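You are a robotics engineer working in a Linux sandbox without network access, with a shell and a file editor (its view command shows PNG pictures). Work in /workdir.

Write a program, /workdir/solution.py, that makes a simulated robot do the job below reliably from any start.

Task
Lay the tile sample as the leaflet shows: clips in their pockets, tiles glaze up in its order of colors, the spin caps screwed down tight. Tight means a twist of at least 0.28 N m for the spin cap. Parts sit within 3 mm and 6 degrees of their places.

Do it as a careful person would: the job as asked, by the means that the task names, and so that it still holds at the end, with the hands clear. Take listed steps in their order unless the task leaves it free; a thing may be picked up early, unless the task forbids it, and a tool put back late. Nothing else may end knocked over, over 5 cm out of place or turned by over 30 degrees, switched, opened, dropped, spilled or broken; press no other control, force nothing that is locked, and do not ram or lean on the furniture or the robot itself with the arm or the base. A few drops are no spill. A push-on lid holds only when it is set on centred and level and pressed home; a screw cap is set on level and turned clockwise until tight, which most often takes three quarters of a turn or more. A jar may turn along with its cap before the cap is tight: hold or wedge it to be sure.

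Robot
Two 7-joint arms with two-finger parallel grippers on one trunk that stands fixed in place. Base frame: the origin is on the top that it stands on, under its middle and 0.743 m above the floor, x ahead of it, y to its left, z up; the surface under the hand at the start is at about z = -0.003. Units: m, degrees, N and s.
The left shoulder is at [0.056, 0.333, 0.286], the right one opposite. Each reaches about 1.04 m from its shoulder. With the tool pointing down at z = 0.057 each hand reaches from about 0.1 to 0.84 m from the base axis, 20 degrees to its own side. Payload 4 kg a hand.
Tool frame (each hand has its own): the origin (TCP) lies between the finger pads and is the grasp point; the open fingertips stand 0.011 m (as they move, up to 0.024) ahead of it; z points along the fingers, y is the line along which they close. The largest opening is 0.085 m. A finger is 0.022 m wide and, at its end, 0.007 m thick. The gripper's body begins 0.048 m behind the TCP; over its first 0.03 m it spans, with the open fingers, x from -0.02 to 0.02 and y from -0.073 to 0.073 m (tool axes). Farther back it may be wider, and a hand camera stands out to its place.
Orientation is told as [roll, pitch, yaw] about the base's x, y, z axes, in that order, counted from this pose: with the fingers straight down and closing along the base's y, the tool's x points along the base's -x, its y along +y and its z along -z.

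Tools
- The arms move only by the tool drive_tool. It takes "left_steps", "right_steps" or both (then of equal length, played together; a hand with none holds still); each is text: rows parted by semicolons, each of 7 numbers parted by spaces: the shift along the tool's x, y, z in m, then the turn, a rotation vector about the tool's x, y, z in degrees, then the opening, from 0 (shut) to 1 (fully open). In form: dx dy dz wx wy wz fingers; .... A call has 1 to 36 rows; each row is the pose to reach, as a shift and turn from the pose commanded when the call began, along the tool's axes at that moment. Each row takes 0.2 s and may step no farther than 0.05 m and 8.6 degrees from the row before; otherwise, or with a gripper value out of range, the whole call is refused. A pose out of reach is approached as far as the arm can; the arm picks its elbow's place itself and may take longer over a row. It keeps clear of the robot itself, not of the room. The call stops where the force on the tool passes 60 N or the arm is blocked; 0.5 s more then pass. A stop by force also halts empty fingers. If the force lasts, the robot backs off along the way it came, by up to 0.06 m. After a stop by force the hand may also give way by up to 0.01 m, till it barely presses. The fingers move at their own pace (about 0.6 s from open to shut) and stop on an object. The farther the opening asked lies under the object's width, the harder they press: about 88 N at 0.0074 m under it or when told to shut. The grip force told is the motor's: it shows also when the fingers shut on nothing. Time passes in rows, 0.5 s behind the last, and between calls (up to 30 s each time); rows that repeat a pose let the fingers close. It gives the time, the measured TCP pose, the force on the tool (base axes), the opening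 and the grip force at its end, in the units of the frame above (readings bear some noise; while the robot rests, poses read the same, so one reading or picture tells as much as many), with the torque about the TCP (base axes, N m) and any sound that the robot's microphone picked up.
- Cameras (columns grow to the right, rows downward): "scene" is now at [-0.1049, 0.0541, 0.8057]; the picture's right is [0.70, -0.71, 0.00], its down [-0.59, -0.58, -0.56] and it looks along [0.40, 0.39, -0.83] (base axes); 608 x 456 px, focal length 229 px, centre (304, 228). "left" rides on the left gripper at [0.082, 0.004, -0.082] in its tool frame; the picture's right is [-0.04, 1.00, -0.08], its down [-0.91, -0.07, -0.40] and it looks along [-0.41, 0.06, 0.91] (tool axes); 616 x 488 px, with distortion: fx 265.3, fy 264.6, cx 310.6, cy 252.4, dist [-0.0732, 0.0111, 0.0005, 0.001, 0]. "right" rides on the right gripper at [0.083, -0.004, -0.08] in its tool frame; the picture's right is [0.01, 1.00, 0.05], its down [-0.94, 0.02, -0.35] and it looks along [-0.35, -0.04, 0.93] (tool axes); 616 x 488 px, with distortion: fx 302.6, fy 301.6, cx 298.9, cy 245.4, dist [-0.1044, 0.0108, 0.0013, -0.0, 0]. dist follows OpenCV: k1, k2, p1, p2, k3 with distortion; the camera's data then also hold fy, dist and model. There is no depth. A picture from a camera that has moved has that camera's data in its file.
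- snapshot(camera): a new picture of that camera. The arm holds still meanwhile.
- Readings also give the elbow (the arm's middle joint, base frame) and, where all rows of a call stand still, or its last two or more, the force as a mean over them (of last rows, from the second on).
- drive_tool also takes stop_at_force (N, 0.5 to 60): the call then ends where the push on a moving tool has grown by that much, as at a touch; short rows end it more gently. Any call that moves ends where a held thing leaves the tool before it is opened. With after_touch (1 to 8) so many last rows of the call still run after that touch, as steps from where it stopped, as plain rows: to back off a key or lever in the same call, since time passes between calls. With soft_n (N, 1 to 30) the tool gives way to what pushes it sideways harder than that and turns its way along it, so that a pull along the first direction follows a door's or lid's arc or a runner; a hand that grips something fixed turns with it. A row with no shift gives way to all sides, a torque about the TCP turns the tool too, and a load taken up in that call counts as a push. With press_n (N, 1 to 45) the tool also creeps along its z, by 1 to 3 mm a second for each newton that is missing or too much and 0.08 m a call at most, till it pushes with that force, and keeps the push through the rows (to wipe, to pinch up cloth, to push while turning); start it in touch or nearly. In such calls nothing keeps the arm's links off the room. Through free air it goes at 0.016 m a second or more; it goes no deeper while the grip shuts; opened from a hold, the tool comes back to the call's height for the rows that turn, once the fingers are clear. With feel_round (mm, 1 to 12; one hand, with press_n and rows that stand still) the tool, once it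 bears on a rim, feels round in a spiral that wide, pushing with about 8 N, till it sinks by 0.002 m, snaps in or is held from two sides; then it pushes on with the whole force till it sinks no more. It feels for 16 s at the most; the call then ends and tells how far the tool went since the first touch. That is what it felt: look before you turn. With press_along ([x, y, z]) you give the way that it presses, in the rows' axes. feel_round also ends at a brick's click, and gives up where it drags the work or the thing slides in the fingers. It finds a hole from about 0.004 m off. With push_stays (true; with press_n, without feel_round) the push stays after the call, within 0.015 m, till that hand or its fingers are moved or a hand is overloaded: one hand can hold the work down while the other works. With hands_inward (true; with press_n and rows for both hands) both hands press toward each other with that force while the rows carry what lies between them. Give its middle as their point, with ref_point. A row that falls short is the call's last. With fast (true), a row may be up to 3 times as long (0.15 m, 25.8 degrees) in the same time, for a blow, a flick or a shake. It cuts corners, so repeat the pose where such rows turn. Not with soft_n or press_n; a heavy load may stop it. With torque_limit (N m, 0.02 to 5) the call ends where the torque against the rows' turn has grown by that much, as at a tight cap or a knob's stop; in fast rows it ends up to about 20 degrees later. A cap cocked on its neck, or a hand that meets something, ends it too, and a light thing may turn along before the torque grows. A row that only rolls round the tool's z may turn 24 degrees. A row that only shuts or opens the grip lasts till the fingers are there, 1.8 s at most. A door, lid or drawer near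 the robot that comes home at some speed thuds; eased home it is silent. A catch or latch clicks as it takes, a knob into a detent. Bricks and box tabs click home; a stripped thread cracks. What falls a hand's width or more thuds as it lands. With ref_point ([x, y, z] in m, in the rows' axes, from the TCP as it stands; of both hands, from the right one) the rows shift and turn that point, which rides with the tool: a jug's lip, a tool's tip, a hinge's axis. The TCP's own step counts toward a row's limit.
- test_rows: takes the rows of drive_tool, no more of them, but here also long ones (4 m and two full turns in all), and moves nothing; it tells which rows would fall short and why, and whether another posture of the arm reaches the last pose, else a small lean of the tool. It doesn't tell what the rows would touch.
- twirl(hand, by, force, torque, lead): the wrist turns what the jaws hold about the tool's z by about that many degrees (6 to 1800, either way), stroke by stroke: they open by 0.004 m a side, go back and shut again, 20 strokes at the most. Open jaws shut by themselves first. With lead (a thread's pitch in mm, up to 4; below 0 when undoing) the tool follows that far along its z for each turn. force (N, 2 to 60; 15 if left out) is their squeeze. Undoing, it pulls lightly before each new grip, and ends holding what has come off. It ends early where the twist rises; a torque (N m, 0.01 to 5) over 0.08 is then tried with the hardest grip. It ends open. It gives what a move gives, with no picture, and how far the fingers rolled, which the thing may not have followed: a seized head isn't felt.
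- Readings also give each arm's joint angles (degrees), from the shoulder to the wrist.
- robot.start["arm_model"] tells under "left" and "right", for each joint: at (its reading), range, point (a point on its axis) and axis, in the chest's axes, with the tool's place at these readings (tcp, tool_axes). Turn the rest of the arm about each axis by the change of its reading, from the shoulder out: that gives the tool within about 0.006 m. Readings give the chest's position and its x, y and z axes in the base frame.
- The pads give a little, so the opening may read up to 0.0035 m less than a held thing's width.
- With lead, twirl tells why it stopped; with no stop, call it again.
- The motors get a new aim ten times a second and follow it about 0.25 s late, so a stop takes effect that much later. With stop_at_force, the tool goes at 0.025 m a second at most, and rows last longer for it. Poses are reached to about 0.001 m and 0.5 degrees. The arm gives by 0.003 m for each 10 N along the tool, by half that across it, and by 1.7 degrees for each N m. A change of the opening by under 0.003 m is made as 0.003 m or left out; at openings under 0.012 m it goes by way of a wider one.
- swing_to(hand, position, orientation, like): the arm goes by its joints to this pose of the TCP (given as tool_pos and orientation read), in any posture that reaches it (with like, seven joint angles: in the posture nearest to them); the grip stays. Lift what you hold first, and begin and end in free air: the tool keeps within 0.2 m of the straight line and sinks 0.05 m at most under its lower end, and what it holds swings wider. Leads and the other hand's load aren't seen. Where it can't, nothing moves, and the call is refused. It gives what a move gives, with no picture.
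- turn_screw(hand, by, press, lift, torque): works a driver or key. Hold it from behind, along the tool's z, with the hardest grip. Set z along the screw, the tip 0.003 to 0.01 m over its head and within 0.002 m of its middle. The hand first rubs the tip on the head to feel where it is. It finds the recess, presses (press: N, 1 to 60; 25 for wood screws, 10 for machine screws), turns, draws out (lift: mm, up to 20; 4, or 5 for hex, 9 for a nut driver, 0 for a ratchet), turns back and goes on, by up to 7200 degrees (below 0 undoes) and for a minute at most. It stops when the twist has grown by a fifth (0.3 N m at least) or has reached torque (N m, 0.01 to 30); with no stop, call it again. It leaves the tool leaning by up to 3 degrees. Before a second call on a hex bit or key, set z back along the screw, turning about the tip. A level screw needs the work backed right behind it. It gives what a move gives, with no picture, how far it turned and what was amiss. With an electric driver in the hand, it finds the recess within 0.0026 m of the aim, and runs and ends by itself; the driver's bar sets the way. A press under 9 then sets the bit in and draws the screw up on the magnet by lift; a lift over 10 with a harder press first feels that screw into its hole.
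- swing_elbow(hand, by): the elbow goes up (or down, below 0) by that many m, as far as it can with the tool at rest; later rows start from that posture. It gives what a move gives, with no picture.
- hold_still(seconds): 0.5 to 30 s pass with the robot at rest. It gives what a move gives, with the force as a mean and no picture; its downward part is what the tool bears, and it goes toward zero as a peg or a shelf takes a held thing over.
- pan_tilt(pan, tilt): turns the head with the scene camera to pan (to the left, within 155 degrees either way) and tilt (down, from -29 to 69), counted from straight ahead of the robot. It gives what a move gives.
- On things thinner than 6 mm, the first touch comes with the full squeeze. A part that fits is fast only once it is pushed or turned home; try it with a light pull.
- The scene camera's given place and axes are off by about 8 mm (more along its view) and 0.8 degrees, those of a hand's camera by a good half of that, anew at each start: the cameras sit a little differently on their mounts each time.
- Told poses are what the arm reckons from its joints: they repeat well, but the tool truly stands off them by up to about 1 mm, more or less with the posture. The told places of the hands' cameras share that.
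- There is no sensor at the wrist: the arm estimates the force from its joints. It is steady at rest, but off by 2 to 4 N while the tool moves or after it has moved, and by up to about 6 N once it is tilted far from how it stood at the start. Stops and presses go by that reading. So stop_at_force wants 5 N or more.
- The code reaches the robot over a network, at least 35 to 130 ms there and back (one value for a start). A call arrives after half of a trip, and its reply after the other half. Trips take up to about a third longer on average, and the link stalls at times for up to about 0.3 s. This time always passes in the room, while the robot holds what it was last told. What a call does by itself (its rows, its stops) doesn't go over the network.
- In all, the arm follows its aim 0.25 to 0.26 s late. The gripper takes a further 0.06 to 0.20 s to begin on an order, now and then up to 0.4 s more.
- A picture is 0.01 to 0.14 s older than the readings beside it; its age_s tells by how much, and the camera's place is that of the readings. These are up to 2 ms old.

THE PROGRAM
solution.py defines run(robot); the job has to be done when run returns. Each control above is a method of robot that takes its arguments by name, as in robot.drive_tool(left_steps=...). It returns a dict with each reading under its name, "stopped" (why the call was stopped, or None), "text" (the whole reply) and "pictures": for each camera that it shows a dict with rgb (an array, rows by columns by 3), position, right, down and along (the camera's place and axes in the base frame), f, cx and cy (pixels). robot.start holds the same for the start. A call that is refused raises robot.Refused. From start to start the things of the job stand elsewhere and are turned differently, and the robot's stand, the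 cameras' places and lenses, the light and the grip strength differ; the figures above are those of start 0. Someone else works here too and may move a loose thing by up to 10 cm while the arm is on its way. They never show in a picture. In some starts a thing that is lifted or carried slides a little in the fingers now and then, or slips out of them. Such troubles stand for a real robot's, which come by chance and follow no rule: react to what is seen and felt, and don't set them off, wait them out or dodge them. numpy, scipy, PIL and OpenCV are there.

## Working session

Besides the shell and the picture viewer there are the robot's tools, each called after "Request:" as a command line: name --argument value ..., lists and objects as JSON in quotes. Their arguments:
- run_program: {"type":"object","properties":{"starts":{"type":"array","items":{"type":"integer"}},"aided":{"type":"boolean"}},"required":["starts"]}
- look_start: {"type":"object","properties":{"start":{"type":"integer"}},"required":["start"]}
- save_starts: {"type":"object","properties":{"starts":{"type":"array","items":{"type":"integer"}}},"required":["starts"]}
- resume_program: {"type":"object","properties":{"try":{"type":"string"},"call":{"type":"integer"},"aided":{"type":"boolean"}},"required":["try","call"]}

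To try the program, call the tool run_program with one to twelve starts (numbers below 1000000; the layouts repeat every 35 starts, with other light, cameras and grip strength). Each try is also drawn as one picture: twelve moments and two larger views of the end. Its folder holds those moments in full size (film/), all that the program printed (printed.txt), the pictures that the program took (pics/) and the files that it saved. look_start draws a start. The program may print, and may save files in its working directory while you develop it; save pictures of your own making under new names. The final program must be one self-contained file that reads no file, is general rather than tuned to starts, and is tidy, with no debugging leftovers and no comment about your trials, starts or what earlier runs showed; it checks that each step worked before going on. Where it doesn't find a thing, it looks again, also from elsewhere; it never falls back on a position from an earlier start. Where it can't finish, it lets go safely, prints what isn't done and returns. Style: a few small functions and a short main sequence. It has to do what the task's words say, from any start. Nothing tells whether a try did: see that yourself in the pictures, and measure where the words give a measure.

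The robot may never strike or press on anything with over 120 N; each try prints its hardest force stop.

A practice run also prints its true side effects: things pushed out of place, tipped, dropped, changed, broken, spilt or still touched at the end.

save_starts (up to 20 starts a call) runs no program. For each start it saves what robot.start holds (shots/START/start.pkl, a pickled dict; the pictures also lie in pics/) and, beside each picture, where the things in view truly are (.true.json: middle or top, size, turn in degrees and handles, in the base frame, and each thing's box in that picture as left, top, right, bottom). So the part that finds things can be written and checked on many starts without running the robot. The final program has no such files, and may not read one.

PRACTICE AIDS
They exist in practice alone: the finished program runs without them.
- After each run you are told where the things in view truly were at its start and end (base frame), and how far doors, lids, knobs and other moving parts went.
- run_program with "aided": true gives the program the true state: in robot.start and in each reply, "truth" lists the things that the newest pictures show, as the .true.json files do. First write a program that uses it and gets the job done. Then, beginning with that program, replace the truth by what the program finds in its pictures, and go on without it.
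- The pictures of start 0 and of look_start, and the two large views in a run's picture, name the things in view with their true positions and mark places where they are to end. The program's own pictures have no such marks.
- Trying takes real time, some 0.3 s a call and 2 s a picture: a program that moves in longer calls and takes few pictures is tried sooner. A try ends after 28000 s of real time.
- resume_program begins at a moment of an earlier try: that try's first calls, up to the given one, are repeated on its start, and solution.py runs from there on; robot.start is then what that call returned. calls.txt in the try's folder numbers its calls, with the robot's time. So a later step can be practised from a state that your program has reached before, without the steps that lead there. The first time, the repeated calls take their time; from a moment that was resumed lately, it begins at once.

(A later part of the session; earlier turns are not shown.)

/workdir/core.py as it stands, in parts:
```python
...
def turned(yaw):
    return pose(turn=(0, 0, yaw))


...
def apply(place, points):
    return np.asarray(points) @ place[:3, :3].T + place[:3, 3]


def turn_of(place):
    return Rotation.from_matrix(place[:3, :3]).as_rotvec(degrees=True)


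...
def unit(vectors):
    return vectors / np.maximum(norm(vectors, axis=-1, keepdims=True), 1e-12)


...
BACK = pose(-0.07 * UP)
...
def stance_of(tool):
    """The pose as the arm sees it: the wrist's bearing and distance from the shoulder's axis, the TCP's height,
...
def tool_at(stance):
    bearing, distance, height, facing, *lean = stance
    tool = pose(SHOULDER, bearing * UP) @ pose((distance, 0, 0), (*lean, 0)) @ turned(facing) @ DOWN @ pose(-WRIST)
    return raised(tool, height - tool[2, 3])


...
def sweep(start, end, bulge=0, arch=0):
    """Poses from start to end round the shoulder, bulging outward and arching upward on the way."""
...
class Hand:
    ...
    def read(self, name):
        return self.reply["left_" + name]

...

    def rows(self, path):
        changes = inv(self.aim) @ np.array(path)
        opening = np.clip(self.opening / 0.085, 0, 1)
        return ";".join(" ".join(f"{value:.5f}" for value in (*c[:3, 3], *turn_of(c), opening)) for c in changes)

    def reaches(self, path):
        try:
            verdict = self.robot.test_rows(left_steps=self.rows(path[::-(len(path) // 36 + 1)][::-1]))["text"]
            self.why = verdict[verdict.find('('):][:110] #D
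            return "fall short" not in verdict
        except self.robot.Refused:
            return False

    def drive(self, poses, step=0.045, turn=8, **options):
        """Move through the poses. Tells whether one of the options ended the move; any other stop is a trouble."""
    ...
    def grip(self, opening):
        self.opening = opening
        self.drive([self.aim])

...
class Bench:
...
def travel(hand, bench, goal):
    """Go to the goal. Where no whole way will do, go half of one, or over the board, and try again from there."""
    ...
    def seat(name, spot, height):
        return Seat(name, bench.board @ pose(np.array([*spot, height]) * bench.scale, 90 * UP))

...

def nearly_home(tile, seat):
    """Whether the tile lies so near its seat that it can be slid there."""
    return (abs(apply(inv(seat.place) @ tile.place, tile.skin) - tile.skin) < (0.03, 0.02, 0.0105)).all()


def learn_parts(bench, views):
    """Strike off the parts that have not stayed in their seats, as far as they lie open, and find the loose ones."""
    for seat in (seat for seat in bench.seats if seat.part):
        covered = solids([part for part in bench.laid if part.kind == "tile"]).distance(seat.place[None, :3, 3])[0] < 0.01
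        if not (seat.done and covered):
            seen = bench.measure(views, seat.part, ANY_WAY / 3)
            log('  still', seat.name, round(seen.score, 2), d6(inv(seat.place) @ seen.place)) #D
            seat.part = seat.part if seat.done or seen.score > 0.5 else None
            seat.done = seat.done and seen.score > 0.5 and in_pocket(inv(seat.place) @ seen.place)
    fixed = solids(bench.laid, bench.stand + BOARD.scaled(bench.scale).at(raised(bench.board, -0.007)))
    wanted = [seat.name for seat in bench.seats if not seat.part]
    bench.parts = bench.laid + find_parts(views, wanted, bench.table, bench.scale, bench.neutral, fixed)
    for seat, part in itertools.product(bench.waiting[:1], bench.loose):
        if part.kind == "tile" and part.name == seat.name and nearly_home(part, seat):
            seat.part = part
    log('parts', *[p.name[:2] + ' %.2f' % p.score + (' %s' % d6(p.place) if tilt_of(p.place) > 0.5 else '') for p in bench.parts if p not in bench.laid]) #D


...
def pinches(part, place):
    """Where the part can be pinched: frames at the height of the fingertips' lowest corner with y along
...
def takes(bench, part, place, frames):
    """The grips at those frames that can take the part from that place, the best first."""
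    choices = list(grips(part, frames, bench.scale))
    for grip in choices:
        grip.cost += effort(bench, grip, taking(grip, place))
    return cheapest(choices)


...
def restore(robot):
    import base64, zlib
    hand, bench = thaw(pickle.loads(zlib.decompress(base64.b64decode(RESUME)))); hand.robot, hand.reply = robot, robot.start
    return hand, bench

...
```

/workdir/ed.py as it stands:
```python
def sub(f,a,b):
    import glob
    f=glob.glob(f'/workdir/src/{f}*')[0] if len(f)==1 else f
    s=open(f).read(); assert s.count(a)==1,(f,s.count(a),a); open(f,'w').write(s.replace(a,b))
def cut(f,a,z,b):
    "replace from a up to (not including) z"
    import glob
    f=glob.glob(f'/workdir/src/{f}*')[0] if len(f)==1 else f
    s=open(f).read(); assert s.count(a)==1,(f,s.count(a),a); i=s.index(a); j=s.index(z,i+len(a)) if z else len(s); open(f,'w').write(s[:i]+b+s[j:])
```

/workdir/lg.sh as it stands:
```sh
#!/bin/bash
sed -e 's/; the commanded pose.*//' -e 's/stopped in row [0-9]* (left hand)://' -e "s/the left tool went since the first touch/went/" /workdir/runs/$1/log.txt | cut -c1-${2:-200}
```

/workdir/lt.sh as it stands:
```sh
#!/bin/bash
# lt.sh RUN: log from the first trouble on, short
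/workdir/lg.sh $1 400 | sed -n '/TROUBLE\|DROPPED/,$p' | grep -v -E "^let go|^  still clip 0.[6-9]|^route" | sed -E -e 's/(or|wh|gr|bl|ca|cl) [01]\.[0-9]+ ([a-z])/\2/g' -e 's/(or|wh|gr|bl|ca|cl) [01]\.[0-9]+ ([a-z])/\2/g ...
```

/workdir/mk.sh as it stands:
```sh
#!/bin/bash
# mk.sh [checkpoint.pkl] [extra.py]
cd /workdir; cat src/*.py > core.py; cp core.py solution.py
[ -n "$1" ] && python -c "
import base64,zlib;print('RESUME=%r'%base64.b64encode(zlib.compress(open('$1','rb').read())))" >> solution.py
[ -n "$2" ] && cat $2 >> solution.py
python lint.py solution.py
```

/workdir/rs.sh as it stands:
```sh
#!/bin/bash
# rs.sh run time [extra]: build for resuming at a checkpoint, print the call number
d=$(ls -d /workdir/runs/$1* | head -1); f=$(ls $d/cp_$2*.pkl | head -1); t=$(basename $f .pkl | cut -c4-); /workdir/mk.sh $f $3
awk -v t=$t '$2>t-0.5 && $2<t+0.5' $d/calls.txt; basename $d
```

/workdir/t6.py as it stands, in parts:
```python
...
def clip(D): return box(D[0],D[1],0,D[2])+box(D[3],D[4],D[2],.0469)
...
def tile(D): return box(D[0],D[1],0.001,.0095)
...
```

```bash
cd /workdir && python - <<'E'
from ed import *
cut('f','    def rows(self, path):','    def reaches','''    def rows(self, path):
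        """The path as rows, whose turns run on past half a circle."""
        rows, last = [], np.zeros(3)
        for change in inv(self.aim) @ np.array(path):
            turn = turn_of(change)
            last = turn if norm(turn - last) < 180 else turn - 360 * unit(turn)
            rows.append(" ".join(f"{value:.5f}" for value in (*change[:3, 3], *last, np.clip(self.opening / 0.085, 0, 1))))
        return ";".join(rows)

''')
E
cat > x_reach.py <<'E'
def run(robot):
    hand, bench = restore(robot)
    def test(st, arch=0.1):
        T = tool_at(st); path = sweep(hand.aim, T @ BACK, 0, arch) + [T @ BACK, T]
        t = robot.test_rows(left_steps=hand.rows(path[::-(len(path) // 36 + 1)][::-1]))['text']
        print('  ', st[3], arch, len(path), t[:230] if 'fall short' in t else 'ok')
    J = lambda: print(np.round(stance_of(hand.tool) * (1, 1e3, 1e3, 1, 1, 1)), np.round(hand.read('joint angles')))
    test([18.38, .3, .04, 81.3, -3.35, 1.55]); test([60, .35, .045, 130, -20, 10], 0); test([70, .35, .045, 160, -20, 10], 0)
    travel(hand, bench, tool_at([60, .35, .15, 130, -20, 10])); J()
    travel(hand, bench, tool_at([-30, .35, .15, -130, 0, 0])); J()
    hand.drive([hand.aim @ turned(-a) for a in (80, 160, 240)]); J()
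E
./rs.sh 035_start34 781 x_reach.py
```

```text
618 781.2 s hold_still
619 781.2 s snapshot
035_start34
```

Request:
resume_program --try "035_start34" --call 618 --aided true

```text
start 34: the program ran to its end; ended at 819 s after 11 calls; force stops 0; side effects: sb white was dropped, not set down; picture: runs/037_start34/film.png
truly, at the start (base frame, m): green sample tile middle [0.385, 0.556, 0.002], turned 90.0 degrees; white sample tile middle [0.08, 0.528, 0.002], turned -123.0 degrees; orange sample tile middle [0.307, 0.56, 0.002], turned 96.0 degrees; blue sample tile middle [0.452, 0.546, 0.002], turned 90.0 degrees; leveling clip middle [0.221, 0.007, 0.02], turned 168.0 degrees; leveling clip middle [0.43, 0.126, 0.02], turned 79.0 degrees; leveling clip middle [0.176, 0.139, 0.02], turned 66.0 degrees; spin cap middle [0.332, 0.185, 0.01], turned -16.0 degrees; spin cap middle [0.133, 0.222, 0.01], turned 34.0 degrees; spin cap middle [0.083, 0.132, 0.01], turned 108.0 degrees; gooseneck spout middle [0.441, -0.061, 0.104], turned 180.0 degrees; soap pump middle [0.338, -0.093, 0.042], turned -160.0 degrees; blue valve cartridge middle [0.276, -0.114, 0.036], turned -90.0 degrees; red valve cartridge middle [0.216, -0.114, 0.036], turned -90.0 degrees; tile leaflet middle [0.606, 0.327, 0.126], turned -90.0 degrees; bonnet nut middle [0.264, -0.235, 0.005], turned -99.0 degrees
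truly, at the end (base frame, m): green sample tile middle [0.415, 0.341, 0.017], turned 90.0 degrees; white sample tile middle [0.351, 0.365, 0.019], turned -80.0 degrees; orange sample tile middle [0.307, 0.56, 0.002], turned 96.0 degrees; blue sample tile middle [0.452, 0.546, 0.002], turned 90.0 degrees; leveling clip middle [0.386, 0.382, 0.033], turned -90.0 degrees; leveling clip middle [0.33, 0.3, 0.034], turned -92.0 degrees; leveling clip middle [0.277, 0.381, 0.033], turned -90.0 degrees; spin cap middle [0.332, 0.185, 0.01], turned -16.0 degrees; spin cap middle [0.133, 0.222, 0.01], turned 34.0 degrees; spin cap middle [0.083, 0.132, 0.01], turned 108.0 degrees; gooseneck spout middle [0.441, -0.061, 0.104], turned 180.0 degrees; soap pump middle [0.338, -0.093, 0.042], turned -160.0 degrees; tile leaflet middle [0.606, 0.327, 0.126], turned -90.0 degrees; blue valve cartridge middle [0.276, -0.114, 0.036], turned -90.0 degrees; red valve cartridge middle [0.216, -0.114, 0.036], turned -90.0 degrees; spout ring middle [0.229, -0.654, 0.007], turned -90.0 degrees
   81.3 0.1 45 ok
   130 0 48 ok
   160 0 55 ok
[ 60. 350. 150. 130. -20.  10.] [-19.  28.  56. 121. -44.  67. -88.]
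[ -30.  349.  150. -130.   -0.   -0.] [  7.  21. -29. 117.  14.  45. 116.]
[-30. 350. 150. 110.  -0.  -0.] [ 52.  19.  28. 119. -13.  45. -96.]
```

```bash
cd /workdir && python - <<'E'
from ed import *
sub('g','''        if part.kind == "tile" and part.name == seat.name and nearly_home(part, seat):''','''        if part.kind == "tile" and part.name == seat.name and better_slid(bench, part, seat):''')
cut('g','def nearly_home','def learn_parts','''def better_slid(bench, tile, seat):
    """Whether the tile lies near enough to its seat to be slid there, and too close to things to be pinched."""
    near = (abs(apply(inv(seat.place) @ tile.place, tile.skin) - tile.skin) < (0.03, 0.02, 0.0105)).all()
    return near and all(grip.cost > 4 for grip in takes(bench, tile, tile.place, pinches(tile, tile.place)))


''')
E
./mk.sh; rm -rf src_v35; cp -r src src_v35
```

```text
(no output)
```

Request:
run_program --starts '[61,64,89,73,94,40,46,56,68,43,36,62]' --aided true

```text
start 61: the program ran to its end; ended at 1659 s after 1201 calls; force stops 0; side effects: none; picture: runs/038_start61/film.png
truly, at the start (base frame, m): green sample tile middle [0.112, 0.226, 0.005], turned 12.0 degrees; white sample tile middle [0.208, 0.355, 0.005], turned 175.0 degrees; orange sample tile middle [0.366, 0.296, 0.005], turned -117.0 degrees; blue sample tile middle [0.529, 0.397, 0.005], turned 8.0 degrees; leveling clip middle [0.172, -0.092, 0.021], turned 121.0 degrees; leveling clip middle [0.197, -0.151, 0.021], turned 156.0 degrees; leveling clip middle [0.197, -0.037, 0.021], turned 155.0 degrees; spin cap middle [0.327, -0.117, 0.012], turned -90.0 degrees; spin cap middle [0.133, 0.03, 0.012], turned -161.0 degrees; spin cap middle [0.397, -0.035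, 0.012], turned 104.0 degrees; tile leaflet middle [0.568, 0.118, 0.129], turned -86.0 degrees; gooseneck spout middle [0.419, -0.269, 0.107], turned -177.0 degrees; soap pump middle [0.318, -0.306, 0.045], turned -157.0 degrees; blue valve cartridge middle [0.257, -0.33, 0.039], turned -87.0 degrees
truly, at the end (base frame, m): green sample tile middle [0.366, 0.131, 0.018], turned -87.0 degrees; white sample tile middle [0.316, 0.128, 0.018], turned 94.0 degrees; orange sample tile middle [0.266, 0.126, 0.018], turned 93.0 degrees; blue sample tile middle [0.215, 0.123, 0.018], turned -87.0 degrees; leveling clip middle [0.339, 0.167, 0.033], turned 90.0 degrees; leveling clip middle [0.238, 0.163, 0.033], turned 92.0 degrees; leveling clip middle [0.293, 0.089, 0.033], turned 92.0 degrees; spin cap middle [0.293, 0.089, 0.035], turned -54.0 degrees; spin cap middle [0.238, 0.163, 0.035], turned 171.0 degrees; spin cap middle [0.339, 0.167, 0.035], turned 127.0 degrees; tile leaflet middle [0.568, 0.118, 0.129], turned -86.0 degrees
The tile sample is laid and the caps are tight.

start 64: the program ran to its end; ended at 1815 s after 1254 calls; force stops 0; side effects: none; picture: runs/038_start64/film.png
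truly, at the start (base frame, m): green sample tile middle [0.217, 0.333, -0.002], turned -80.0 degrees; white sample tile middle [0.315, 0.29, -0.002], turned -86.0 degrees; orange sample tile middle [0.381, 0.365, -0.002], turned 103.0 degrees; blue sample tile middle [-0.004, 0.158, -0.002], turned 153.0 degrees; leveling clip middle [0.142, 0.053, 0.017], turned -91.0 degrees; leveling clip middle [0.163, 0.245, 0.017], turned 106.0 degrees; leveling clip middle [0.305, -0.073, 0.017], turned 97.0 degrees; spin cap middle [0.211, -0.123, 0.007], turned 167.0 degrees; spin cap middle [0.333, -0.191, 0.007], turned 179.0 degrees; spin cap middle [0.411, -0.083, 0.007], turned 10.0 degrees; tile leaflet middle [0.577, 0.111, 0.123], turned -86.0 degrees; gooseneck spout middle [0.435, -0.289, 0.1], turned -176.0 degrees; soap pump middle [0.335, -0.328, 0.038], turned -156.0 degrees
truly, at the end (base frame, m): green sample tile middle [0.383, 0.109, 0.014], turned -86.0 degrees; white sample tile middle [0.327, 0.106, 0.014], turned -86.0 degrees; orange sample tile middle [0.27, 0.103, 0.014], turned 94.0 degrees; blue sample tile middle [0.214, 0.099, 0.014], turned 94.0 degrees; leveling clip middle [0.301, 0.062, 0.03], turned -89.0 degrees; leveling clip middle [0.24, 0.142, 0.03], turned 92.0 degrees; spin cap middle [0.352, 0.15, 0.032], turned 74.0 degrees; spin cap middle [0.24, 0.142, 0.032], turned 139.0 degrees; spin cap middle [0.301, 0.062, 0.032], turned -114.0 degrees; tile leaflet middle [0.577, 0.111, 0.123], turned -86.0 degrees; bonnet nut middle [0.176, -0.469, 0.001], turned -111.0 degrees
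Looking again, as the green tile is not where it was.
The tile sample is laid and the caps are tight.

start 89: the program ran to its end; ended at 1879 s after 1363 calls; force stops 0; side effects: none; picture: runs/038_start89/film.png
truly, at the start (base frame, m): green sample tile middle [0.424, 0.39, 0.0], turned -74.0 degrees; white sample tile middle [0.332, 0.332, 0.0], turned -88.0 degrees; orange sample tile middle [0.244, 0.362, 0.0], turned 97.0 degrees; blue sample tile middle [0.1, 0.187, 0.0], turned -111.0 degrees; leveling clip middle [0.199, -0.012, 0.017], turned 115.0 degrees; leveling clip middle [0.091, -0.05, 0.017], turned -79.0 degrees; leveling clip middle [0.405, -0.155, 0.017], turned 147.0 degrees; spin cap middle [0.287, -0.102, 0.007], turned 18.0 degrees; spin cap middle [0.105, -0.148, 0.007], turned 165.0 degrees; spin cap middle [0.21, -0.076, 0.007], turned 110.0 degrees; tile leaflet middle [0.601, 0.071, 0.127], turned -84.0 degrees; gooseneck spout middle [0.466, -0.274, 0.103], turned -175.0 degrees; soap pump middle [0.367, -0.315, 0.04], turned -155.0 degrees; blue valve cartridge middle [0.306, -0.342, 0.034], turned -85.0 degrees
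truly, at the end (base frame, m): green sample tile middle [0.399, 0.123, 0.013], turned -86.0 degrees; white sample tile middle [0.349, 0.118, 0.013], turned -84.0 degrees; orange sample tile middle [0.3, 0.114, 0.013], turned -86.0 degrees; blue sample tile middle [0.25, 0.11, 0.013], turned -86.0 degrees; leveling clip middle [0.372, 0.158, 0.028], turned 93.0 degrees; leveling clip middle [0.328, 0.079, 0.028], turned -88.0 degrees; leveling clip middle [0.272, 0.149, 0.028], turned 92.0 degrees; spin cap middle [0.328, 0.079, 0.03], turned -62.0 degrees; spin cap middle [0.272, 0.149, 0.03], turned 106.0 degrees; spin cap middle [0.372, 0.158, 0.03], turned 52.0 degrees; tile leaflet middle [0.601, 0.071, 0.127], turned -84.0 degrees; bonnet nut middle [0.318, -0.443, 0.003], turned -77.0 degrees
Looking again, as stopped in row 6 (left hand): the held thing left the tool; the commanded pose is now the measured one.
Looking again, as stopped in row 9 (left hand): the held thing left the tool; the commanded pose is now the measured one.
The tile sample is laid and the caps are tight.

start 73: the program ran to its end; ended at 1647 s after 1195 calls; force stops 0; side effects: none; picture: runs/038_start73/film.png
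truly, at the start (base frame, m): green sample tile middle [0.31, 0.638, 0.001], turned -101.0 degrees; white sample tile middle [0.417, 0.589, 0.001], turned -76.0 degrees; orange sample tile middle [0.146, 0.565, 0.001], turned 0.0 degrees; blue sample tile middle [0.05, 0.452, 0.001], turned 9.0 degrees; leveling clip middle [0.116, 0.263, 0.02], turned -164.0 degrees; leveling clip middle [0.19, 0.213, 0.02], turned 90.0 degrees; leveling clip middle [0.182, 0.305, 0.02], turned -155.0 degrees; spin cap middle [0.307, 0.151, 0.01], turned 142.0 degrees; spin cap middle [0.317, 0.211, 0.01], turned 120.0 degrees; spin cap middle [0.463, 0.143, 0.01], turned 59.0 degrees; gooseneck spout middle [0.473, -0.004, 0.103], turned -175.0 degrees; soap pump middle [0.374, -0.046, 0.041], turned -155.0 degrees; blue valve cartridge middle [0.314, -0.072, 0.035], turned -85.0 degrees; red valve cartridge middle [0.254, -0.078, 0.035], turned -85.0 degrees; bonnet nut middle [0.226, -0.188, 0.004], turned -59.0 degrees
truly, at the end (base frame, m): green sample tile middle [0.412, 0.393, 0.016], turned -85.0 degrees; white sample tile middle [0.356, 0.389, 0.016], turned -84.0 degrees; orange sample tile middle [0.299, 0.383, 0.016], turned 94.0 degrees; blue sample tile middle [0.244, 0.377, 0.016], turned 95.0 degrees; leveling clip middle [0.268, 0.422, 0.033], turned -87.0 degrees; leveling clip middle [0.38, 0.432, 0.033], turned -88.0 degrees; leveling clip middle [0.332, 0.344, 0.033], turned -87.0 degrees; spin cap middle [0.332, 0.344, 0.035], turned 88.0 degrees; spin cap middle [0.38, 0.432, 0.035], turned 80.0 degrees; spin cap middle [0.268, 0.422, 0.035], turned -86.0 degrees; tile leaflet middle [0.601, 0.393, 0.135], turned -85.0 degrees; spout ring middle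 [0.318, -0.614, 0.006], turned -85.0 degrees; trim bell middle [0.407, -0.606, 0.013], turned -85.0 degrees
The tile sample is laid and the caps are tight.

start 94: the program ran to its end; ended at 570 s after 600 calls; force stops 0; side effects: none; picture: runs/038_start94/film.png
truly, at the start (base frame, m): green sample tile middle [0.061, 0.207, -0.001], turned -30.0 degrees; white sample tile middle [0.243, 0.214, -0.001], turned 88.0 degrees; orange sample tile middle [0.34, 0.229, -0.001], turned -91.0 degrees; blue sample tile middle [0.438, 0.212, -0.001], turned 69.0 degrees; leveling clip middle [0.411, -0.135, 0.016], turned -96.0 degrees; leveling clip middle [0.078, 0.041, 0.016], turned -42.0 degrees; leveling clip middle [0.298, -0.196, 0.016], turned -37.0 degrees; spin cap middle [0.159, -0.203, 0.007], turned 98.0 degrees; spin cap middle [0.142, -0.062, 0.007], turned -66.0 degrees; spin cap middle [0.379, -0.295, 0.007], turned 177.0 degrees; gooseneck spout middle [0.421, -0.387, 0.102], turned 180.0 degrees; tile leaflet middle [0.584, 0.001, 0.122], turned -87.0 degrees; soap pump middle [0.318, -0.419, 0.04], turned -160.0 degrees; blue valve cartridge middle [0.256, -0.44, 0.034], turned -90.0 degrees; red valve cartridge middle [0.196, -0.44, 0.034], turned -90.0 degrees
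truly, at the end (base frame, m): green sample tile middle [0.061, 0.207, -0.001], turned -30.0 degrees; white sample tile middle [0.243, 0.214, -0.001], turned 88.0 degrees; orange sample tile middle [0.34, 0.229, -0.001], turned -91.0 degrees; blue sample tile middle [0.438, 0.212, -0.001], turned 69.0 degrees; leveling clip middle [0.313, -0.023, 0.028], turned -90.0 degrees; leveling clip middle [0.078, 0.041, 0.016], turned -42.0 degrees; leveling clip middle [0.364, 0.053, 0.028], turned -90.0 degrees; spin cap middle [0.159, -0.203, 0.007], turned 98.0 degrees; spin cap middle [0.142, -0.062, 0.007], turned -66.0 degrees; spin cap middle [0.379, -0.295, 0.007], turned 177.0 degrees; tile leaflet middle [0.584, 0.001, 0.122], turned -87.0 degrees; bonnet nut middle [0.27, -0.557, 0.003], turned -101.0 degrees; gooseneck spout middle [0.421, -0.387, 0.102], turned 180.0 degrees; soap pump middle [0.318, -0.419, 0.04], turned -160.0 degrees; red valve cartridge middle [0.196, -0.44, 0.034], turned -90.0 degrees; blue valve cartridge middle [0.256, -0.44, 0.034], turned -90.0 degrees
Looking again, as there is no way to fetch the part.
Looking again, as there is no way to fetch the part.
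Looking again, as there is no way to fetch the part.
Not in place: clip, green tile, white tile, orange tile, blue tile, cap, cap, cap

start 40: the program ran to its end; ended at 1638 s after 1206 calls; force stops 0; side effects: none; picture: runs/038_start40/film.png
truly, at the start (base frame, m): green sample tile middle [0.6, 0.365, -0.001], turned 176.0 degrees; white sample tile middle [0.445, 0.264, -0.001], turned -78.0 degrees; orange sample tile middle [0.146, 0.173, -0.001], turned 7.0 degrees; blue sample tile middle [0.322, 0.382, -0.001], turned -163.0 degrees; leveling clip middle [0.195, -0.001, 0.017], turned 119.0 degrees; leveling clip middle [0.381, -0.074, 0.017], turned 83.0 degrees; leveling clip middle [0.155, -0.183, 0.017], turned 86.0 degrees; spin cap middle [0.277, -0.064, 0.007], turned -172.0 degrees; spin cap middle [0.306, -0.219, 0.007], turned -137.0 degrees; spin cap middle [0.49, -0.211, 0.007], turned 106.0 degrees; gooseneck spout middle [0.454, -0.323, 0.102], turned 174.0 degrees; tile leaflet middle [0.652, 0.06, 0.137], turned -96.0 degrees; soap pump middle [0.348, -0.346, 0.039], turned -166.0 degrees; blue valve cartridge middle [0.284, -0.361, 0.033], turned -96.0 degrees; red valve cartridge middle [0.224, -0.355, 0.033], turned -96.0 degrees
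truly, at the end (base frame, m): green sample tile middle [0.465, 0.079, 0.014], turned 84.0 degrees; white sample tile middle [0.411, 0.084, 0.014], turned -95.0 degrees; orange sample tile middle [0.358, 0.089, 0.014], turned -96.0 degrees; blue sample tile middle [0.304, 0.094, 0.014], turned 84.0 degrees; leveling clip middle [0.381, 0.047, 0.03], turned 81.0 degrees; leveling clip middle [0.335, 0.132, 0.03], turned 81.0 degrees; spin cap middle [0.442, 0.121, 0.032], turned 34.0 degrees; spin cap middle [0.381, 0.047, 0.032], turned 89.0 degrees; spin cap middle [0.335, 0.132, 0.032], turned -32.0 degrees; tile leaflet middle [0.652, 0.06, 0.137], turned -96.0 degrees; bonnet nut middle [0.271, -0.44, 0.002], turned -39.0 degrees
Looking again, as the clip has slipped.
The tile sample is laid and the caps are tight.

start 46: the program ran to its end; ended at 2081 s after 1244 calls; force stops 5, the hardest at 74 N; side effects: none; picture: runs/038_start46/film.png
truly, at the start (base frame, m): green sample tile middle [0.377, 0.579, -0.002], turned 103.0 degrees; white sample tile middle [0.466, 0.518, -0.002], turned -78.0 degrees; orange sample tile middle [0.288, 0.571, -0.002], turned -73.0 degrees; blue sample tile middle [0.162, 0.589, -0.002], turned -113.0 degrees; leveling clip middle [0.29, 0.191, 0.015], turned 47.0 degrees; leveling clip middle [0.521, 0.067, 0.015], turned 7.0 degrees; leveling clip middle [0.168, 0.311, 0.015], turned 5.0 degrees; spin cap middle [0.225, 0.164, 0.006], turned 28.0 degrees; spin cap middle [0.463, 0.225, 0.006], turned 128.0 degrees; spin cap middle [0.434, 0.077, 0.006], turned 16.0 degrees; gooseneck spout middle [0.473, -0.043, 0.101], turned 180.0 degrees; soap pump middle [0.37, -0.076, 0.039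], turned -160.0 degrees; blue valve cartridge middle [0.308, -0.097, 0.033], turned -90.0 degrees; red valve cartridge middle [0.248, -0.097, 0.033], turned -90.0 degrees; tile leaflet middle [0.632, 0.357, 0.132], turned -90.0 degrees; bonnet nut middle [0.262, -0.154, 0.002], turned -60.0 degrees
truly, at the end (base frame, m): green sample tile middle [0.439, 0.358, 0.012], turned 90.0 degrees; white sample tile middle [0.389, 0.357, 0.012], turned -90.0 degrees; orange sample tile middle [0.333, 0.357, 0.012], turned -90.0 degrees; blue sample tile middle [0.162, 0.589, -0.002], turned -113.0 degrees; leveling clip middle [0.414, 0.395, 0.026], turned 90.0 degrees; leveling clip middle [0.364, 0.32, 0.026], turned -90.0 degrees; leveling clip middle [0.325, 0.557, 0.015], turned 0.0 degrees; spin cap middle [0.225, 0.164, 0.006], turned 28.0 degrees; spin cap middle [0.463, 0.225, 0.006], turned 128.0 degrees; spin cap middle [0.434, 0.077, 0.006], turned 16.0 degrees; tile leaflet middle [0.632, 0.357, 0.132], turned -90.0 degrees; spout ring middle [0.263, -0.637, 0.003], turned -90.0 degrees; trim bell middle [0.353, -0.637, 0.01], turned -90.0 degrees
Looking again, as the green tile is not where it was.
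Looking again, as stopped in row 7 (left hand): the held thing left the tool; the commanded pose is now the measured one.
Looking again, as stopped in row 1 (left hand): the held thing left the tool; the commanded pose is now the measured one.
Looking again, as stopped in row 1 (left hand): the force on the tool passed its limit at 64 N (the readings are from after the stop); the commanded pose is now the measured one.
Looking again, as stopped in row 1 (left hand): the force on the tool passed its limit at 66 N (the readings are from after the stop); the commanded pose is now the measured one.
Looking again, as stopped in row 1 (left hand): the force on the tool passed its limit at 72 N (the readings are from after the stop); the commanded pose is now the measured one.
Looking again, as stopped in row 1 (left hand): the force on the tool passed its limit at 74 N (the readings are from after the stop); the commanded pose is now the measured one.
Looking again, as stopped in row 1 (left hand): the force on the tool passed its limit at 67 N (the readings are from after the stop); the commanded pose is now the measured one.
Not in place: clip, orange tile, blue tile, cap, cap, cap

start 56: the program ran to its end; ended at 2142 s after 1423 calls; force stops 0; side effects: none; picture: runs/038_start56/film.png
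truly, at the start (base frame, m): green sample tile middle [0.305, 0.595, 0.002], turned -88.0 degrees; white sample tile middle [0.385, 0.583, 0.002], turned 85.0 degrees; orange sample tile middle [0.158, 0.531, 0.002], turned -109.0 degrees; blue sample tile middle [0.459, 0.616, 0.002], turned 82.0 degrees; leveling clip middle [0.323, 0.039, 0.021], turned 13.0 degrees; leveling clip middle [0.482, 0.336, 0.021], turned 0.0 degrees; leveling clip middle [0.347, 0.192, 0.021], turned -9.0 degrees; spin cap middle [0.156, 0.27, 0.01], turned -91.0 degrees; spin cap middle [0.245, 0.041, 0.01], turned 87.0 degrees; spin cap middle [0.212, 0.169, 0.01], turned -115.0 degrees; gooseneck spout middle [0.457, -0.031, 0.104], turned -179.0 degrees; soap pump middle [0.355, -0.066, 0.042], turned -159.0 degrees; blue valve cartridge middle [0.293, -0.089, 0.036], turned -89.0 degrees; red valve cartridge middle [0.233, -0.09, 0.036], turned -89.0 degrees; tile leaflet middle [0.607, 0.373, 0.137], turned -89.0 degrees; bonnet nut middle [0.217, -0.222, 0.005], turned -32.0 degrees
truly, at the end (base frame, m): green sample tile middle [0.423, 0.37, 0.017], turned -89.0 degrees; white sample tile middle [0.366, 0.368, 0.017], turned 92.0 degrees; orange sample tile middle [0.31, 0.367, 0.017], turned -89.0 degrees; blue sample tile middle [0.254, 0.366, 0.017], turned 91.0 degrees; leveling clip middle [0.339, 0.325, 0.033], turned -91.0 degrees; leveling clip middle [0.281, 0.408, 0.033], turned 90.0 degrees; leveling clip middle [0.393, 0.41, 0.033], turned 89.0 degrees; spin cap middle [0.339, 0.325, 0.036], turned 174.0 degrees; spin cap middle [0.281, 0.408, 0.036], turned -160.0 degrees; spin cap middle [0.393, 0.41, 0.036], turned -174.0 degrees; tile leaflet middle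 [0.607, 0.373, 0.137], turned -89.0 degrees; spout ring middle [0.26, -0.63, 0.006], turned -89.0 degrees; trim bell middle [0.35, -0.628, 0.013], turned -89.0 degrees
Looking again, as the clip is not where it was.
Looking again, as stopped in row 7 (left hand): the held thing left the tool; the commanded pose is now the measured one.
Looking again, as stopped in row 7 (left hand): the held thing left the tool; the commanded pose is now the measured one.
Looking again, as the cap is not where it was.
The tile sample is laid and the caps are tight.

start 68: the program did not end by itself; ended at 222 s after 191 calls; force stops 0; side effects: none; picture: runs/038_start68/film.png
truly, at the start (base frame, m): green sample tile middle [0.362, 0.617, 0.004], turned -82.0 degrees; white sample tile middle [0.285, 0.549, 0.004], turned 98.0 degrees; orange sample tile middle [0.134, 0.569, 0.004], turned -80.0 degrees; blue sample tile middle [0.449, 0.584, 0.004], turned 89.0 degrees; leveling clip middle [0.209, 0.219, 0.022], turned -121.0 degrees; leveling clip middle [0.311, 0.143, 0.022], turned 120.0 degrees; leveling clip middle [0.284, 0.237, 0.022], turned 19.0 degrees; spin cap middle [0.36, 0.252, 0.012], turned -22.0 degrees; spin cap middle [0.105, 0.242, 0.012], turned 44.0 degrees; spin cap middle [0.283, 0.039, 0.012], turned -45.0 degrees; gooseneck spout middle [0.454, -0.032, 0.106], turned -178.0 degrees; soap pump middle [0.353, -0.069, 0.043], turned -158.0 degrees; blue valve cartridge middle [0.291, -0.092, 0.037], turned -88.0 degrees; red valve cartridge middle [0.231, -0.094, 0.037], turned -88.0 degrees; tile leaflet middle [0.595, 0.367, 0.131], turned -88.0 degrees; bonnet nut middle [0.186, -0.195, 0.006], turned -135.0 degrees
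truly, at the end (base frame, m): green sample tile middle [0.362, 0.617, 0.004], turned -82.0 degrees; white sample tile middle [0.285, 0.549, 0.004], turned 98.0 degrees; orange sample tile middle [0.134, 0.569, 0.004], turned -80.0 degrees; blue sample tile middle [0.449, 0.584, 0.004], turned 89.0 degrees; leveling clip middle [0.209, 0.219, 0.022], turned -121.0 degrees; leveling clip middle [0.311, 0.143, 0.022], turned 120.0 degrees; leveling clip middle [0.284, 0.237, 0.022], turned 19.0 degrees; spin cap middle [0.36, 0.252, 0.012], turned -22.0 degrees; spin cap middle [0.105, 0.242, 0.012], turned 44.0 degrees; spin cap middle [0.283, 0.039, 0.012], turned -45.0 degrees; tile leaflet middle [0.595, 0.367, 0.131], turned -88.0 degrees; spout ring middle [0.266, -0.633, 0.008], turned -88.0 degrees; trim bell middle [0.356, -0.63, 0.015], turned -88.0 degrees; gooseneck spout middle [0.454, -0.032, 0.106], turned -178.0 degrees

start 43: the program ran to its end; ended at 1628 s after 1230 calls; force stops 0; side effects: none; picture: runs/038_start43/film.png
truly, at the start (base frame, m): green sample tile middle [0.215, 0.189, -0.005], turned -83.0 degrees; white sample tile middle [0.402, 0.217, -0.005], turned -91.0 degrees; orange sample tile middle [0.312, 0.23, -0.005], turned 98.0 degrees; blue sample tile middle [0.04, 0.166, -0.005], turned -75.0 degrees; leveling clip middle [0.352, -0.145, 0.013], turned 144.0 degrees; leveling clip middle [0.376, -0.207, 0.013], turned 48.0 degrees; leveling clip middle [0.142, -0.315, 0.013], turned 6.0 degrees; spin cap middle [0.188, -0.117, 0.003], turned 12.0 degrees; spin cap middle [0.141, -0.235, 0.003], turned -70.0 degrees; spin cap middle [0.255, -0.171, 0.003], turned -102.0 degrees; gooseneck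 spout middle [0.396, -0.382, 0.098], turned -179.0 degrees; tile leaflet middle [0.554, 0.023, 0.12], turned -90.0 degrees; soap pump middle [0.294, -0.416, 0.035], turned -159.0 degrees; blue valve cartridge middle [0.232, -0.438, 0.029], turned -89.0 degrees; faucet leaflet middle [0.556, -0.71, 0.12], turned -89.0 degrees
truly, at the end (base frame, m): green sample tile middle [0.36, 0.019, 0.01], turned -89.0 degrees; white sample tile middle [0.308, 0.018, 0.01], turned -88.0 degrees; orange sample tile middle [0.255, 0.018, 0.01], turned 90.0 degrees; blue sample tile middle [0.202, 0.017, 0.01], turned -89.0 degrees; leveling clip middle [0.333, 0.058, 0.025], turned 88.0 degrees; leveling clip middle [0.227, 0.056, 0.025], turned -92.0 degrees; spin cap middle [0.333, 0.058, 0.027], turned -50.0 degrees; spin cap middle [0.227, 0.056, 0.027], turned 141.0 degrees; spin cap middle [0.281, -0.021, 0.027], turned 176.0 degrees; tile leaflet middle [0.554, 0.023, 0.12], turned -90.0 degrees; gooseneck spout middle [0.396, -0.382, 0.098], turned -179.0 degrees; bonnet nut middle [0.152, -0.552, -0.002], turned -124.0 degrees; soap pump middle [0.294, -0.416, 0.035], turned -159.0 degrees; red valve cartridge middle [0.172, -0.439, 0.029], turned -89.0 degrees; blue valve cartridge middle [0.232, -0.438, 0.029], turned -89.0 degrees
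The tile sample is laid and the caps are tight.

start 36: the program ran to its end; ended at 925 s after 712 calls; force stops 0; side effects: none; picture: runs/038_start36/film.png
truly, at the start (base frame, m): green sample tile middle [0.384, 0.255, -0.003], turned 86.0 degrees; white sample tile middle [0.452, 0.252, -0.003], turned -93.0 degrees; orange sample tile middle [0.308, 0.288, -0.003], turned -103.0 degrees; blue sample tile middle [0.063, 0.171, -0.003], turned 5.0 degrees; leveling clip middle [0.171, 0.028, 0.015], turned -64.0 degrees; leveling clip middle [0.26, -0.115, 0.015], turned -64.0 degrees; leveling clip middle [0.286, -0.21, 0.015], turned 90.0 degrees; spin cap middle [0.374, -0.107, 0.005], turned 172.0 degrees; spin cap middle [0.446, -0.137, 0.005], turned 150.0 degrees; spin cap middle [0.146, -0.188, 0.005], turned -119.0 degrees; gooseneck spout middle [0.455, -0.361, 0.099], turned -180.0 degrees; tile leaflet middle [0.61, 0.041, 0.132], turned -90.0 degrees; soap pump middle [0.352, -0.394, 0.037], turned -160.0 degrees
truly, at the end (base frame, m): green sample tile middle [0.424, 0.04, 0.012], turned 91.0 degrees; white sample tile middle [0.364, 0.038, 0.013], turned -83.0 degrees; orange sample tile middle [0.308, 0.288, -0.003], turned -103.0 degrees; blue sample tile middle [0.063, 0.171, -0.003], turned 5.0 degrees; leveling clip middle [0.341, -0.002, 0.027], turned -90.0 degrees; leveling clip middle [0.396, 0.08, 0.027], turned -90.0 degrees; leveling clip middle [0.287, 0.079, 0.027], turned 91.0 degrees; spin cap middle [0.374, -0.107, 0.005], turned 172.0 degrees; spin cap middle [0.446, -0.137, 0.005], turned 150.0 degrees; spin cap middle [0.146, -0.188, 0.005], turned -119.0 degrees; tile leaflet middle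 [0.61, 0.041, 0.132], turned -90.0 degrees; bonnet nut middle [0.292, -0.526, 0.0], turned -61.0 degrees; red valve cartridge middle [0.23, -0.417, 0.031], turned -90.0 degrees; blue valve cartridge middle [0.29, -0.416, 0.031], turned -90.0 degrees; soap pump middle [0.352, -0.394, 0.037], turned -160.0 degrees; gooseneck spout middle [0.455, -0.361, 0.099], turned -180.0 degrees
Looking again, as stopped in row 4 (left hand): the held thing left the tool; the commanded pose is now the measured one.
Looking again, as the white tile is not where it was.
Looking again, as the white tile is not where it was.
Looking again, as the white tile is not where it was.
Not in place: white tile, orange tile, blue tile, cap, cap, cap

start 62: the program ran to its end; ended at 1687 s after 1281 calls; force stops 0; side effects: none; picture: runs/038_start62/film.png
truly, at the start (base frame, m): green sample tile middle [0.374, 0.244, -0.003], turned -60.0 degrees; white sample tile middle [0.482, 0.266, -0.003], turned -95.0 degrees; orange sample tile middle [0.162, 0.281, -0.003], turned -91.0 degrees; blue sample tile middle [0.241, 0.238, -0.003], turned -95.0 degrees; leveling clip middle [0.239, -0.069, 0.014], turned -2.0 degrees; leveling clip middle [0.243, -0.192, 0.014], turned 125.0 degrees; leveling clip middle [0.423, -0.242, 0.014], turned 52.0 degrees; spin cap middle [0.368, -0.27, 0.004], turned 134.0 degrees; spin cap middle [0.357, -0.169, 0.004], turned -140.0 degrees; spin cap middle [0.267, -0.263, 0.004], turned 106.0 degrees; gooseneck spout middle [0.445, -0.369, 0.1], turned 177.0 degrees; tile leaflet middle [0.626, 0.049, 0.128], turned -91.0 degrees; soap pump middle [0.341, -0.396, 0.037], turned -163.0 degrees; blue valve cartridge middle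 [0.278, -0.415, 0.031], turned -93.0 degrees; red valve cartridge middle [0.218, -0.412, 0.031], turned -93.0 degrees
truly, at the end (base frame, m): green sample tile middle [0.43, 0.034, 0.011], turned -92.0 degrees; white sample tile middle [0.38, 0.036, 0.011], turned -92.0 degrees; orange sample tile middle [0.329, 0.039, 0.011], turned -93.0 degrees; blue sample tile middle [0.279, 0.041, 0.011], turned -92.0 degrees; leveling clip middle [0.353, 0.0, 0.025], turned -96.0 degrees; leveling clip middle [0.407, 0.072, 0.025], turned 84.0 degrees; leveling clip middle [0.306, 0.077, 0.025], turned 84.0 degrees; spin cap middle [0.306, 0.077, 0.028], turned -80.0 degrees; spin cap middle [0.407, 0.072, 0.028], turned 10.0 degrees; spin cap middle [0.353, 0.0, 0.028], turned -108.0 degrees; tile leaflet middle [0.626, 0.049, 0.128], turned -91.0 degrees; bonnet nut middle [0.206, -0.558, 0.0], turned -110.0 degrees; red valve cartridge middle [0.218, -0.412, 0.031], turned -93.0 degrees; soap pump middle [0.341, -0.396, 0.037], turned -163.0 degrees; gooseneck spout middle [0.445, -0.369, 0.1], turned 177.0 degrees; blue valve cartridge middle [0.278, -0.415, 0.031], turned -93.0 degrees
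The tile sample is laid and the caps are tight.
```

```bash
cd /workdir; tail -15 runs/038_start68/printed.txt | cut -c1-200; tail -4 runs/038_start68/log.txt; tail -3 runs/038_start68/calls.txt; ls runs/038_start68; echo ----; ./lt.sh 038_start36 170; echo ----; ./lt.sh 038_start46 150 | head -75
```

```text
calibrated 1.0 [329.4 364.0 16.1 -0.0 0.0 2.1] 1.0121
  probe -3.1 [-20.0 -0.0 0.0]
calibrated 1.0 [329.2 364.1 13.0 -0.0 0.0 2.1] 1.0122
['green', 'white', 'orange', 'blue']
189 218.6 s drive_tool
190 220.2 s drive_tool
191 221.9 s drive_tool
calls.txt
film
film.png
log.txt
looks.txt
pics
printed.txt
solution.py
----
TROUBLE the held thing left the tool
 still clip 0.47 [-0.4 0.4 0.0 -0.1 0.0 0.8]
parts wh 0.79 [367.3 37.2 7.6 -1.1 0.9 94.3] ca 0.92
 AFTER clip 0.82 [-0.4 0.2 -0.6 0.1 0.0 0.6]
PLAN fetch white tile STAGE 0.1 3.0 w 0.0 pitch 0 [-42.9 418.3 41.8 -42.8 -0.8 -1.0] [-47.2 392.2 41.7 -38.5 -0.8 -1.1] 554.0
 seen white tile 1.0 [-0.3 -0.3 1.9 -0.0 0.1 -0.1]
 seen white tile 1.0 [-0.1 0.1 0.2 -0.0 0.1 -0.0]
PLAN fetch white tile final 0.4 1.0 w 0.051 pitch 15 [-53.7 460.0 35.9 -32.1 7.3 11.6] [-50.3 484.9 42.7 -39.2 9.5 11.6] 604.3
 seen white tile 0.49 [0.4 -2.7 -0.1 -4.8 0.3 -5.0]
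TROUBLE the white tile is not where it was 611.7
NO ROUTE [-75.7 504.9 336.4 80.0 -0.0 -20.0] (row 12: joint 6 at its end; short by 0.013 m and 1.0 degrees; no clear posture reaches
 still clip 0.46 [-0.5 -0.1 -0.0 -1.3 -0.2 0.3]
parts wh 0.85 [365.9 36.5 7.6 -1.4 1.5 94.7] ca 0.92
 AFTER clip 0.83 [-0.5 0.5 -0.6 0.1 0.1 0.3]
PLAN fetch white tile STAGE 0.0 2.8 w 0.0 pitch 0 [-42.7 416.6 41.8 -2.6 -1.3 -1.2] [-47.1 390.7 41.9 1.8 -1.2 -1.3] 715.0
 seen white tile 1.0 [0.2 -0.3 1.1 1.7 0.0 0.0]
 seen white tile 1.0 [0.2 -0.2 -0.0 -0.7 -0.6 -0.2]
PLAN fetch white tile final 0.1 0.2 w 0.051 pitch 5 [-49.5 413.1 34.8 -35.8 1.8 2.7] [-45.8 443.8 41.5 -43.7 3.5 3.6] 769.5
 seen white tile 0.49 [5.4 10.2 -2.8 3.0 -0.2 0.2]
TROUBLE the white tile is not where it was 777.0
 still clip 0.34 [-0.2 -0.6 -0.2 -1.1 -0.2 -0.4]
parts wh 0.84 [366.2 37.1 8.1 -1.4 0.1 95. ] ca 0.93
 AFTER clip 0.81 [-0.5 0.4 -0.6 0.1 0.0 0.4]
PLAN fetch white tile STAGE 0.1 3.2 w 0.0 pitch 0 [-43.7 416.1 42.3 -1.4 -0.1 -1.3] [-48.1 390.9 41.8 3.0 0.0 -1.3] 861.9
 seen white tile 1.0 [-0.2 -0.2 1.2 2.1 0.5 0.1]
 seen white tile 1.0 [0.4 -0.1 -0.1 -0.6 -0.3 -0.1]
PLAN fetch white tile final 0.3 0.4 w 0.051 pitch 5 [-50.4 413.6 34.6 -34.6 2.9 2.8] [-45.8 443.8 41.5 -43.7 3.5 3.6] 912.9
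 seen white tile 0.37 [2.2 -3.9 0.1 -2.4 1.4 -4.9]
TROUBLE the white tile is not where it was 920.2
----
TROUBLE the green tile is not where it was 496.6
parts wh 1.00 ca 0.92
PLAN fetch green tile final 0.8 2.2 w 0.0463 pitch -10 [27.5 392.0 21.0 76.9 9.7 -2.3] [-2.7 378.8 42.7 92.7 10.0 0.5] 600.7
 seen green tile 1.0 [-0.2 0.0 -0.0 0.0 -0.0 -0.4]
 seen green tile 0.97 [-0.4 -0.1 -0.0 0.0 -0.0 -0.1]
 gripped 0.0464 0.0463 [-0.1 0.3 0.1 0.0 0.2 -0.3] [3.1, 2.5, -0.3]
 held 0.97 [0.7 -0.2 -0.0 0.1 1.7 0.1] 2.7 0.0464 
 held 0.97 [1.4 0.3 -0.4 -0.1 0.7 0.1] 2.1 0.0464 
 square [0.2 -0.4 13.3 0.0 0.0 0.2]
 touch [0.5 -0.2 2.2 0.0 -0.2 0.2] [1.4, 0.4, -0.9]
 AFTER green tile 0.99 [2.3 -0.2 0.3 0.0 0.1 0.3]
 probe -0.2 [-0.0 -0.0 0.0]
 probe -0.0 [-0.0 -0.0 0.0]
PLAN fetch white tile final 0.2 0.4 w 0.0463 pitch 5 [29.4 457.4 20.3 72.3 -4.8 1.5] [11.3 335.1 42.0 78.7 -4.9 1.0] 684.2
 seen white tile 1.0 [0.4 0.3 0.1 0.0 0.0 0.0]
 seen white tile 1.0 [-0.0 0.0 0.1 0.0 0.0 -0.1]
 gripped 0.0464 0.0463 [0.2 0.2 0.1 0.2 0.3 0.0] [1.1, -1.4, -1.4]
 ! the held thing left the tool
TROUBLE the held thing left the tool
parts ca 0.97 ca 0.94
PLAN fetch white tile final 0.7 1.8 w 0.0463 pitch 20 [37.9 487.2 22.0 62.8 -17.8 9.2] [22.6 356.0 43.6 67.4 -18.5 7.7] 822.1
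 seen white tile 1.0 [0.6 0.3 0.1 0.0 0.0 0.0]
 seen white tile 1.0 [0.0 0.2 0.1 0.0 0.0 0.0]
 gripped 0.0464 0.0463 [0.2 0.2 0.1 0.0 0.0 0.1] [1.8, 0.3, -2.0]
 held 0.98 [0.0 0.3 -0.6 -0.1 -0.1 -0.0] 0.8 0.0464 
 held 0.99 [0.5 0.4 3.0 -0.1 3.0 0.1] 6.9 0.0456 SLID
 square [-0.0 0.3 13.0 0.0 0.2 -0.1]
 touch [0.1 1.0 0.5 0.0 0.1 0.1] [0.3, -1.3, 0.5]
 AFTER white tile 1.0 [0.4 1.1 0.4 0.1 0.1 1.1]
 probe 0.0 [-0.0 -0.0 0.0]
 probe -0.2 [-0.0 -0.0 0.0]
PLAN fetch orange tile final 0.1 0.2 w 0.0463 pitch 0 [46.6 331.9 19.5 60.8 -0.0 0.0] [5.6 280.2 41.1 84.4 -0.0 0.0] 906.2
 seen orange tile 0.95 [-0.0 0.1 0.0 0.0 0.0 -0.2]
 seen orange tile 0.89 [-0.5 0.2 0.0 0.0 0.0 -0.1]
 gripped 0.0464 0.0463 [0.0 -0.1 0.2 0.1 0.0 -0.2] [2.1, 0.3, -0.4]
 held 0.99 [-1.7 -0.1 -0.3 0.1 1.0 0.2] 2.1 0.0464 
 held 0.98 [0.9 0.2 2.1 -0.1 -0.2 -0.0] 2.5 0.0464 
 ! the held thing left the tool
TROUBLE the held thing left the tool
parts or 0.85 [336.4 357.3 7.5 1.6 2.2 89.2] ca 0.92
 AFTER clip 0.78 [0.5 6.0 1.2 0.6 0.1 7.6]
PLAN fetch orange tile STAGE 0.0 3.5 w 0.0 pitch 0 [5.7 292.6 40.8 3.5 -0.1 2.5] [-13.7 298.3 41.4 22.9 -0.9 2.3] 1037.4
 seen orange tile 0.99 [-0.2 0.8 0.1 1.2 -0.9 -0.3]
 seen orange tile 1.0 [-0.0 -0.4 0.7 0.0 -0.2 -0.2]
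PLAN fetch clip final 0.5 0.9 w 0.0023 pitch 10 [26.5 272.5 48.1 71.2 -9.4 3.8] [25.4 281.2 55.0 64.6 -9.0 4.3] 1104.2
 seen clip 0.69 [-0.3 1.5 0.9 0.8 -0.1 4.2]
 seen clip 0.69 [0.3 -0.1 0.2 0.0 -0.6 1.5]
 gripped 0.0027 0.0023 [-0.3 0.0 0.4 -0.1 0.2 -0.0] [1.7, 0.1, -1.5]
 held 0.94 [1.7 0.1 0.2 -0.0 -0.8 0.0] 1.7 0.0027 
 held 0.94 [0.1 0.0 0.1 -0.0 0.3 0.0] 0.3 0.0027 
 ! the force on the tool passed its limit at 64 N (the readings are from after the stop)
TROUBLE the force on the tool passed its limit at 64 N (the readings are from after the stop)
PLAN put down clip STAGE 0 0.5 w 0.0027 pitch 10 [40.7 402.6 35.0 -0.7 0.1 9.8] 1145.8
parts ca 0.97 ca 0.92
PLAN fetch orange tile STAGE 0.1 3.5 w 0.0 pitch 5 [4.3 304.3 41.2 -13.6 1.2 4.9] [-14.2 314.3 41.2 4.9 -0.4 5.1] 1266.0
 seen orange tile 1.0 [-0.2 -0.1 0.3 -0.3 0.3 0.3]
 seen orange tile 1.0 [0.2 0.2 -0.2 0.4 -0.2 -0.1]
PLAN fetch clip final 0.0 1.4 w 0.0023 pitch -5 [40.6 321.0 34.7 -0.6 -0.1 -5.0] [8.2 256.6 54.3 81.8 4.9 -0.7] 1329.9
 seen clip 0.71 [-0.7 -0.1 0.0 0.0 -0.0 0.0]
 seen clip 0.82 [0.3 0.1 0.0 -0.0 -0.0 0.6]
 gripped 0.0027 0.0023 [0.5 -0.1 -0.1 0.1 -0.1 -0.0] [2.1, 0.7, -1.0]
 held 1.0 [0.3 0.2 0.1 -0.1 0.1 -0.0] 0.5 0.0027 
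 held 1.0 [0.0 0.2 0.0 -0.1 0.3 0.0] 0.3 0.0027 
 ! the force on the tool passed its limit at 66 N (the readings are from after the stop)
TROUBLE the force on the tool passed its limit at 66 N (the readings are from after the stop)
PLAN put down clip STAGE 0 0.4 w 0.0027 pitch -5 [39.2 322.7 34.8 20.8 1.7 -4.6] 1371.5
parts ca 0.97 ca 0.92
PLAN fetch orange tile STAGE 0.1 3.6 w 0.0 pitch 0 [5.8 278.8 40.3 24.1 -0.2 0.1] [-14.5 286.4 40.7 44.4 -0.3 0.0] 1495.0
 seen orange tile 1.0 [-0.2 -0.0 0.0 0.0 -0.4 0.0]
 seen orange tile 1.0 [0.1 -0.0 -0.0 -0.2 -0.1 -0.0]
PLAN fetch clip final 0.1 1.4 w 0.0023 pitch -5 [39.1 323.0 34.7 21.3 1.8 -4.7] [8.2 256.6 54.3 81.8 4.9 -0.7] 1555.9
 seen clip 0.8 [-0.4 0.2 0.0 0.0 -0.0 -0.1]
 seen clip 0.8 [-0.1 -0.1 0.0 -0.0 -0.0 0.1]
 gripped 0.0027 0.0023 [-0.1 0.9 0.6 0.1 0.2 0.1] [0.8, 0.3, -1.2]
 held 1.0 [0.2 0.0 0.2 -0.0 0.8 -0.0] 0.8 0.0027 
```

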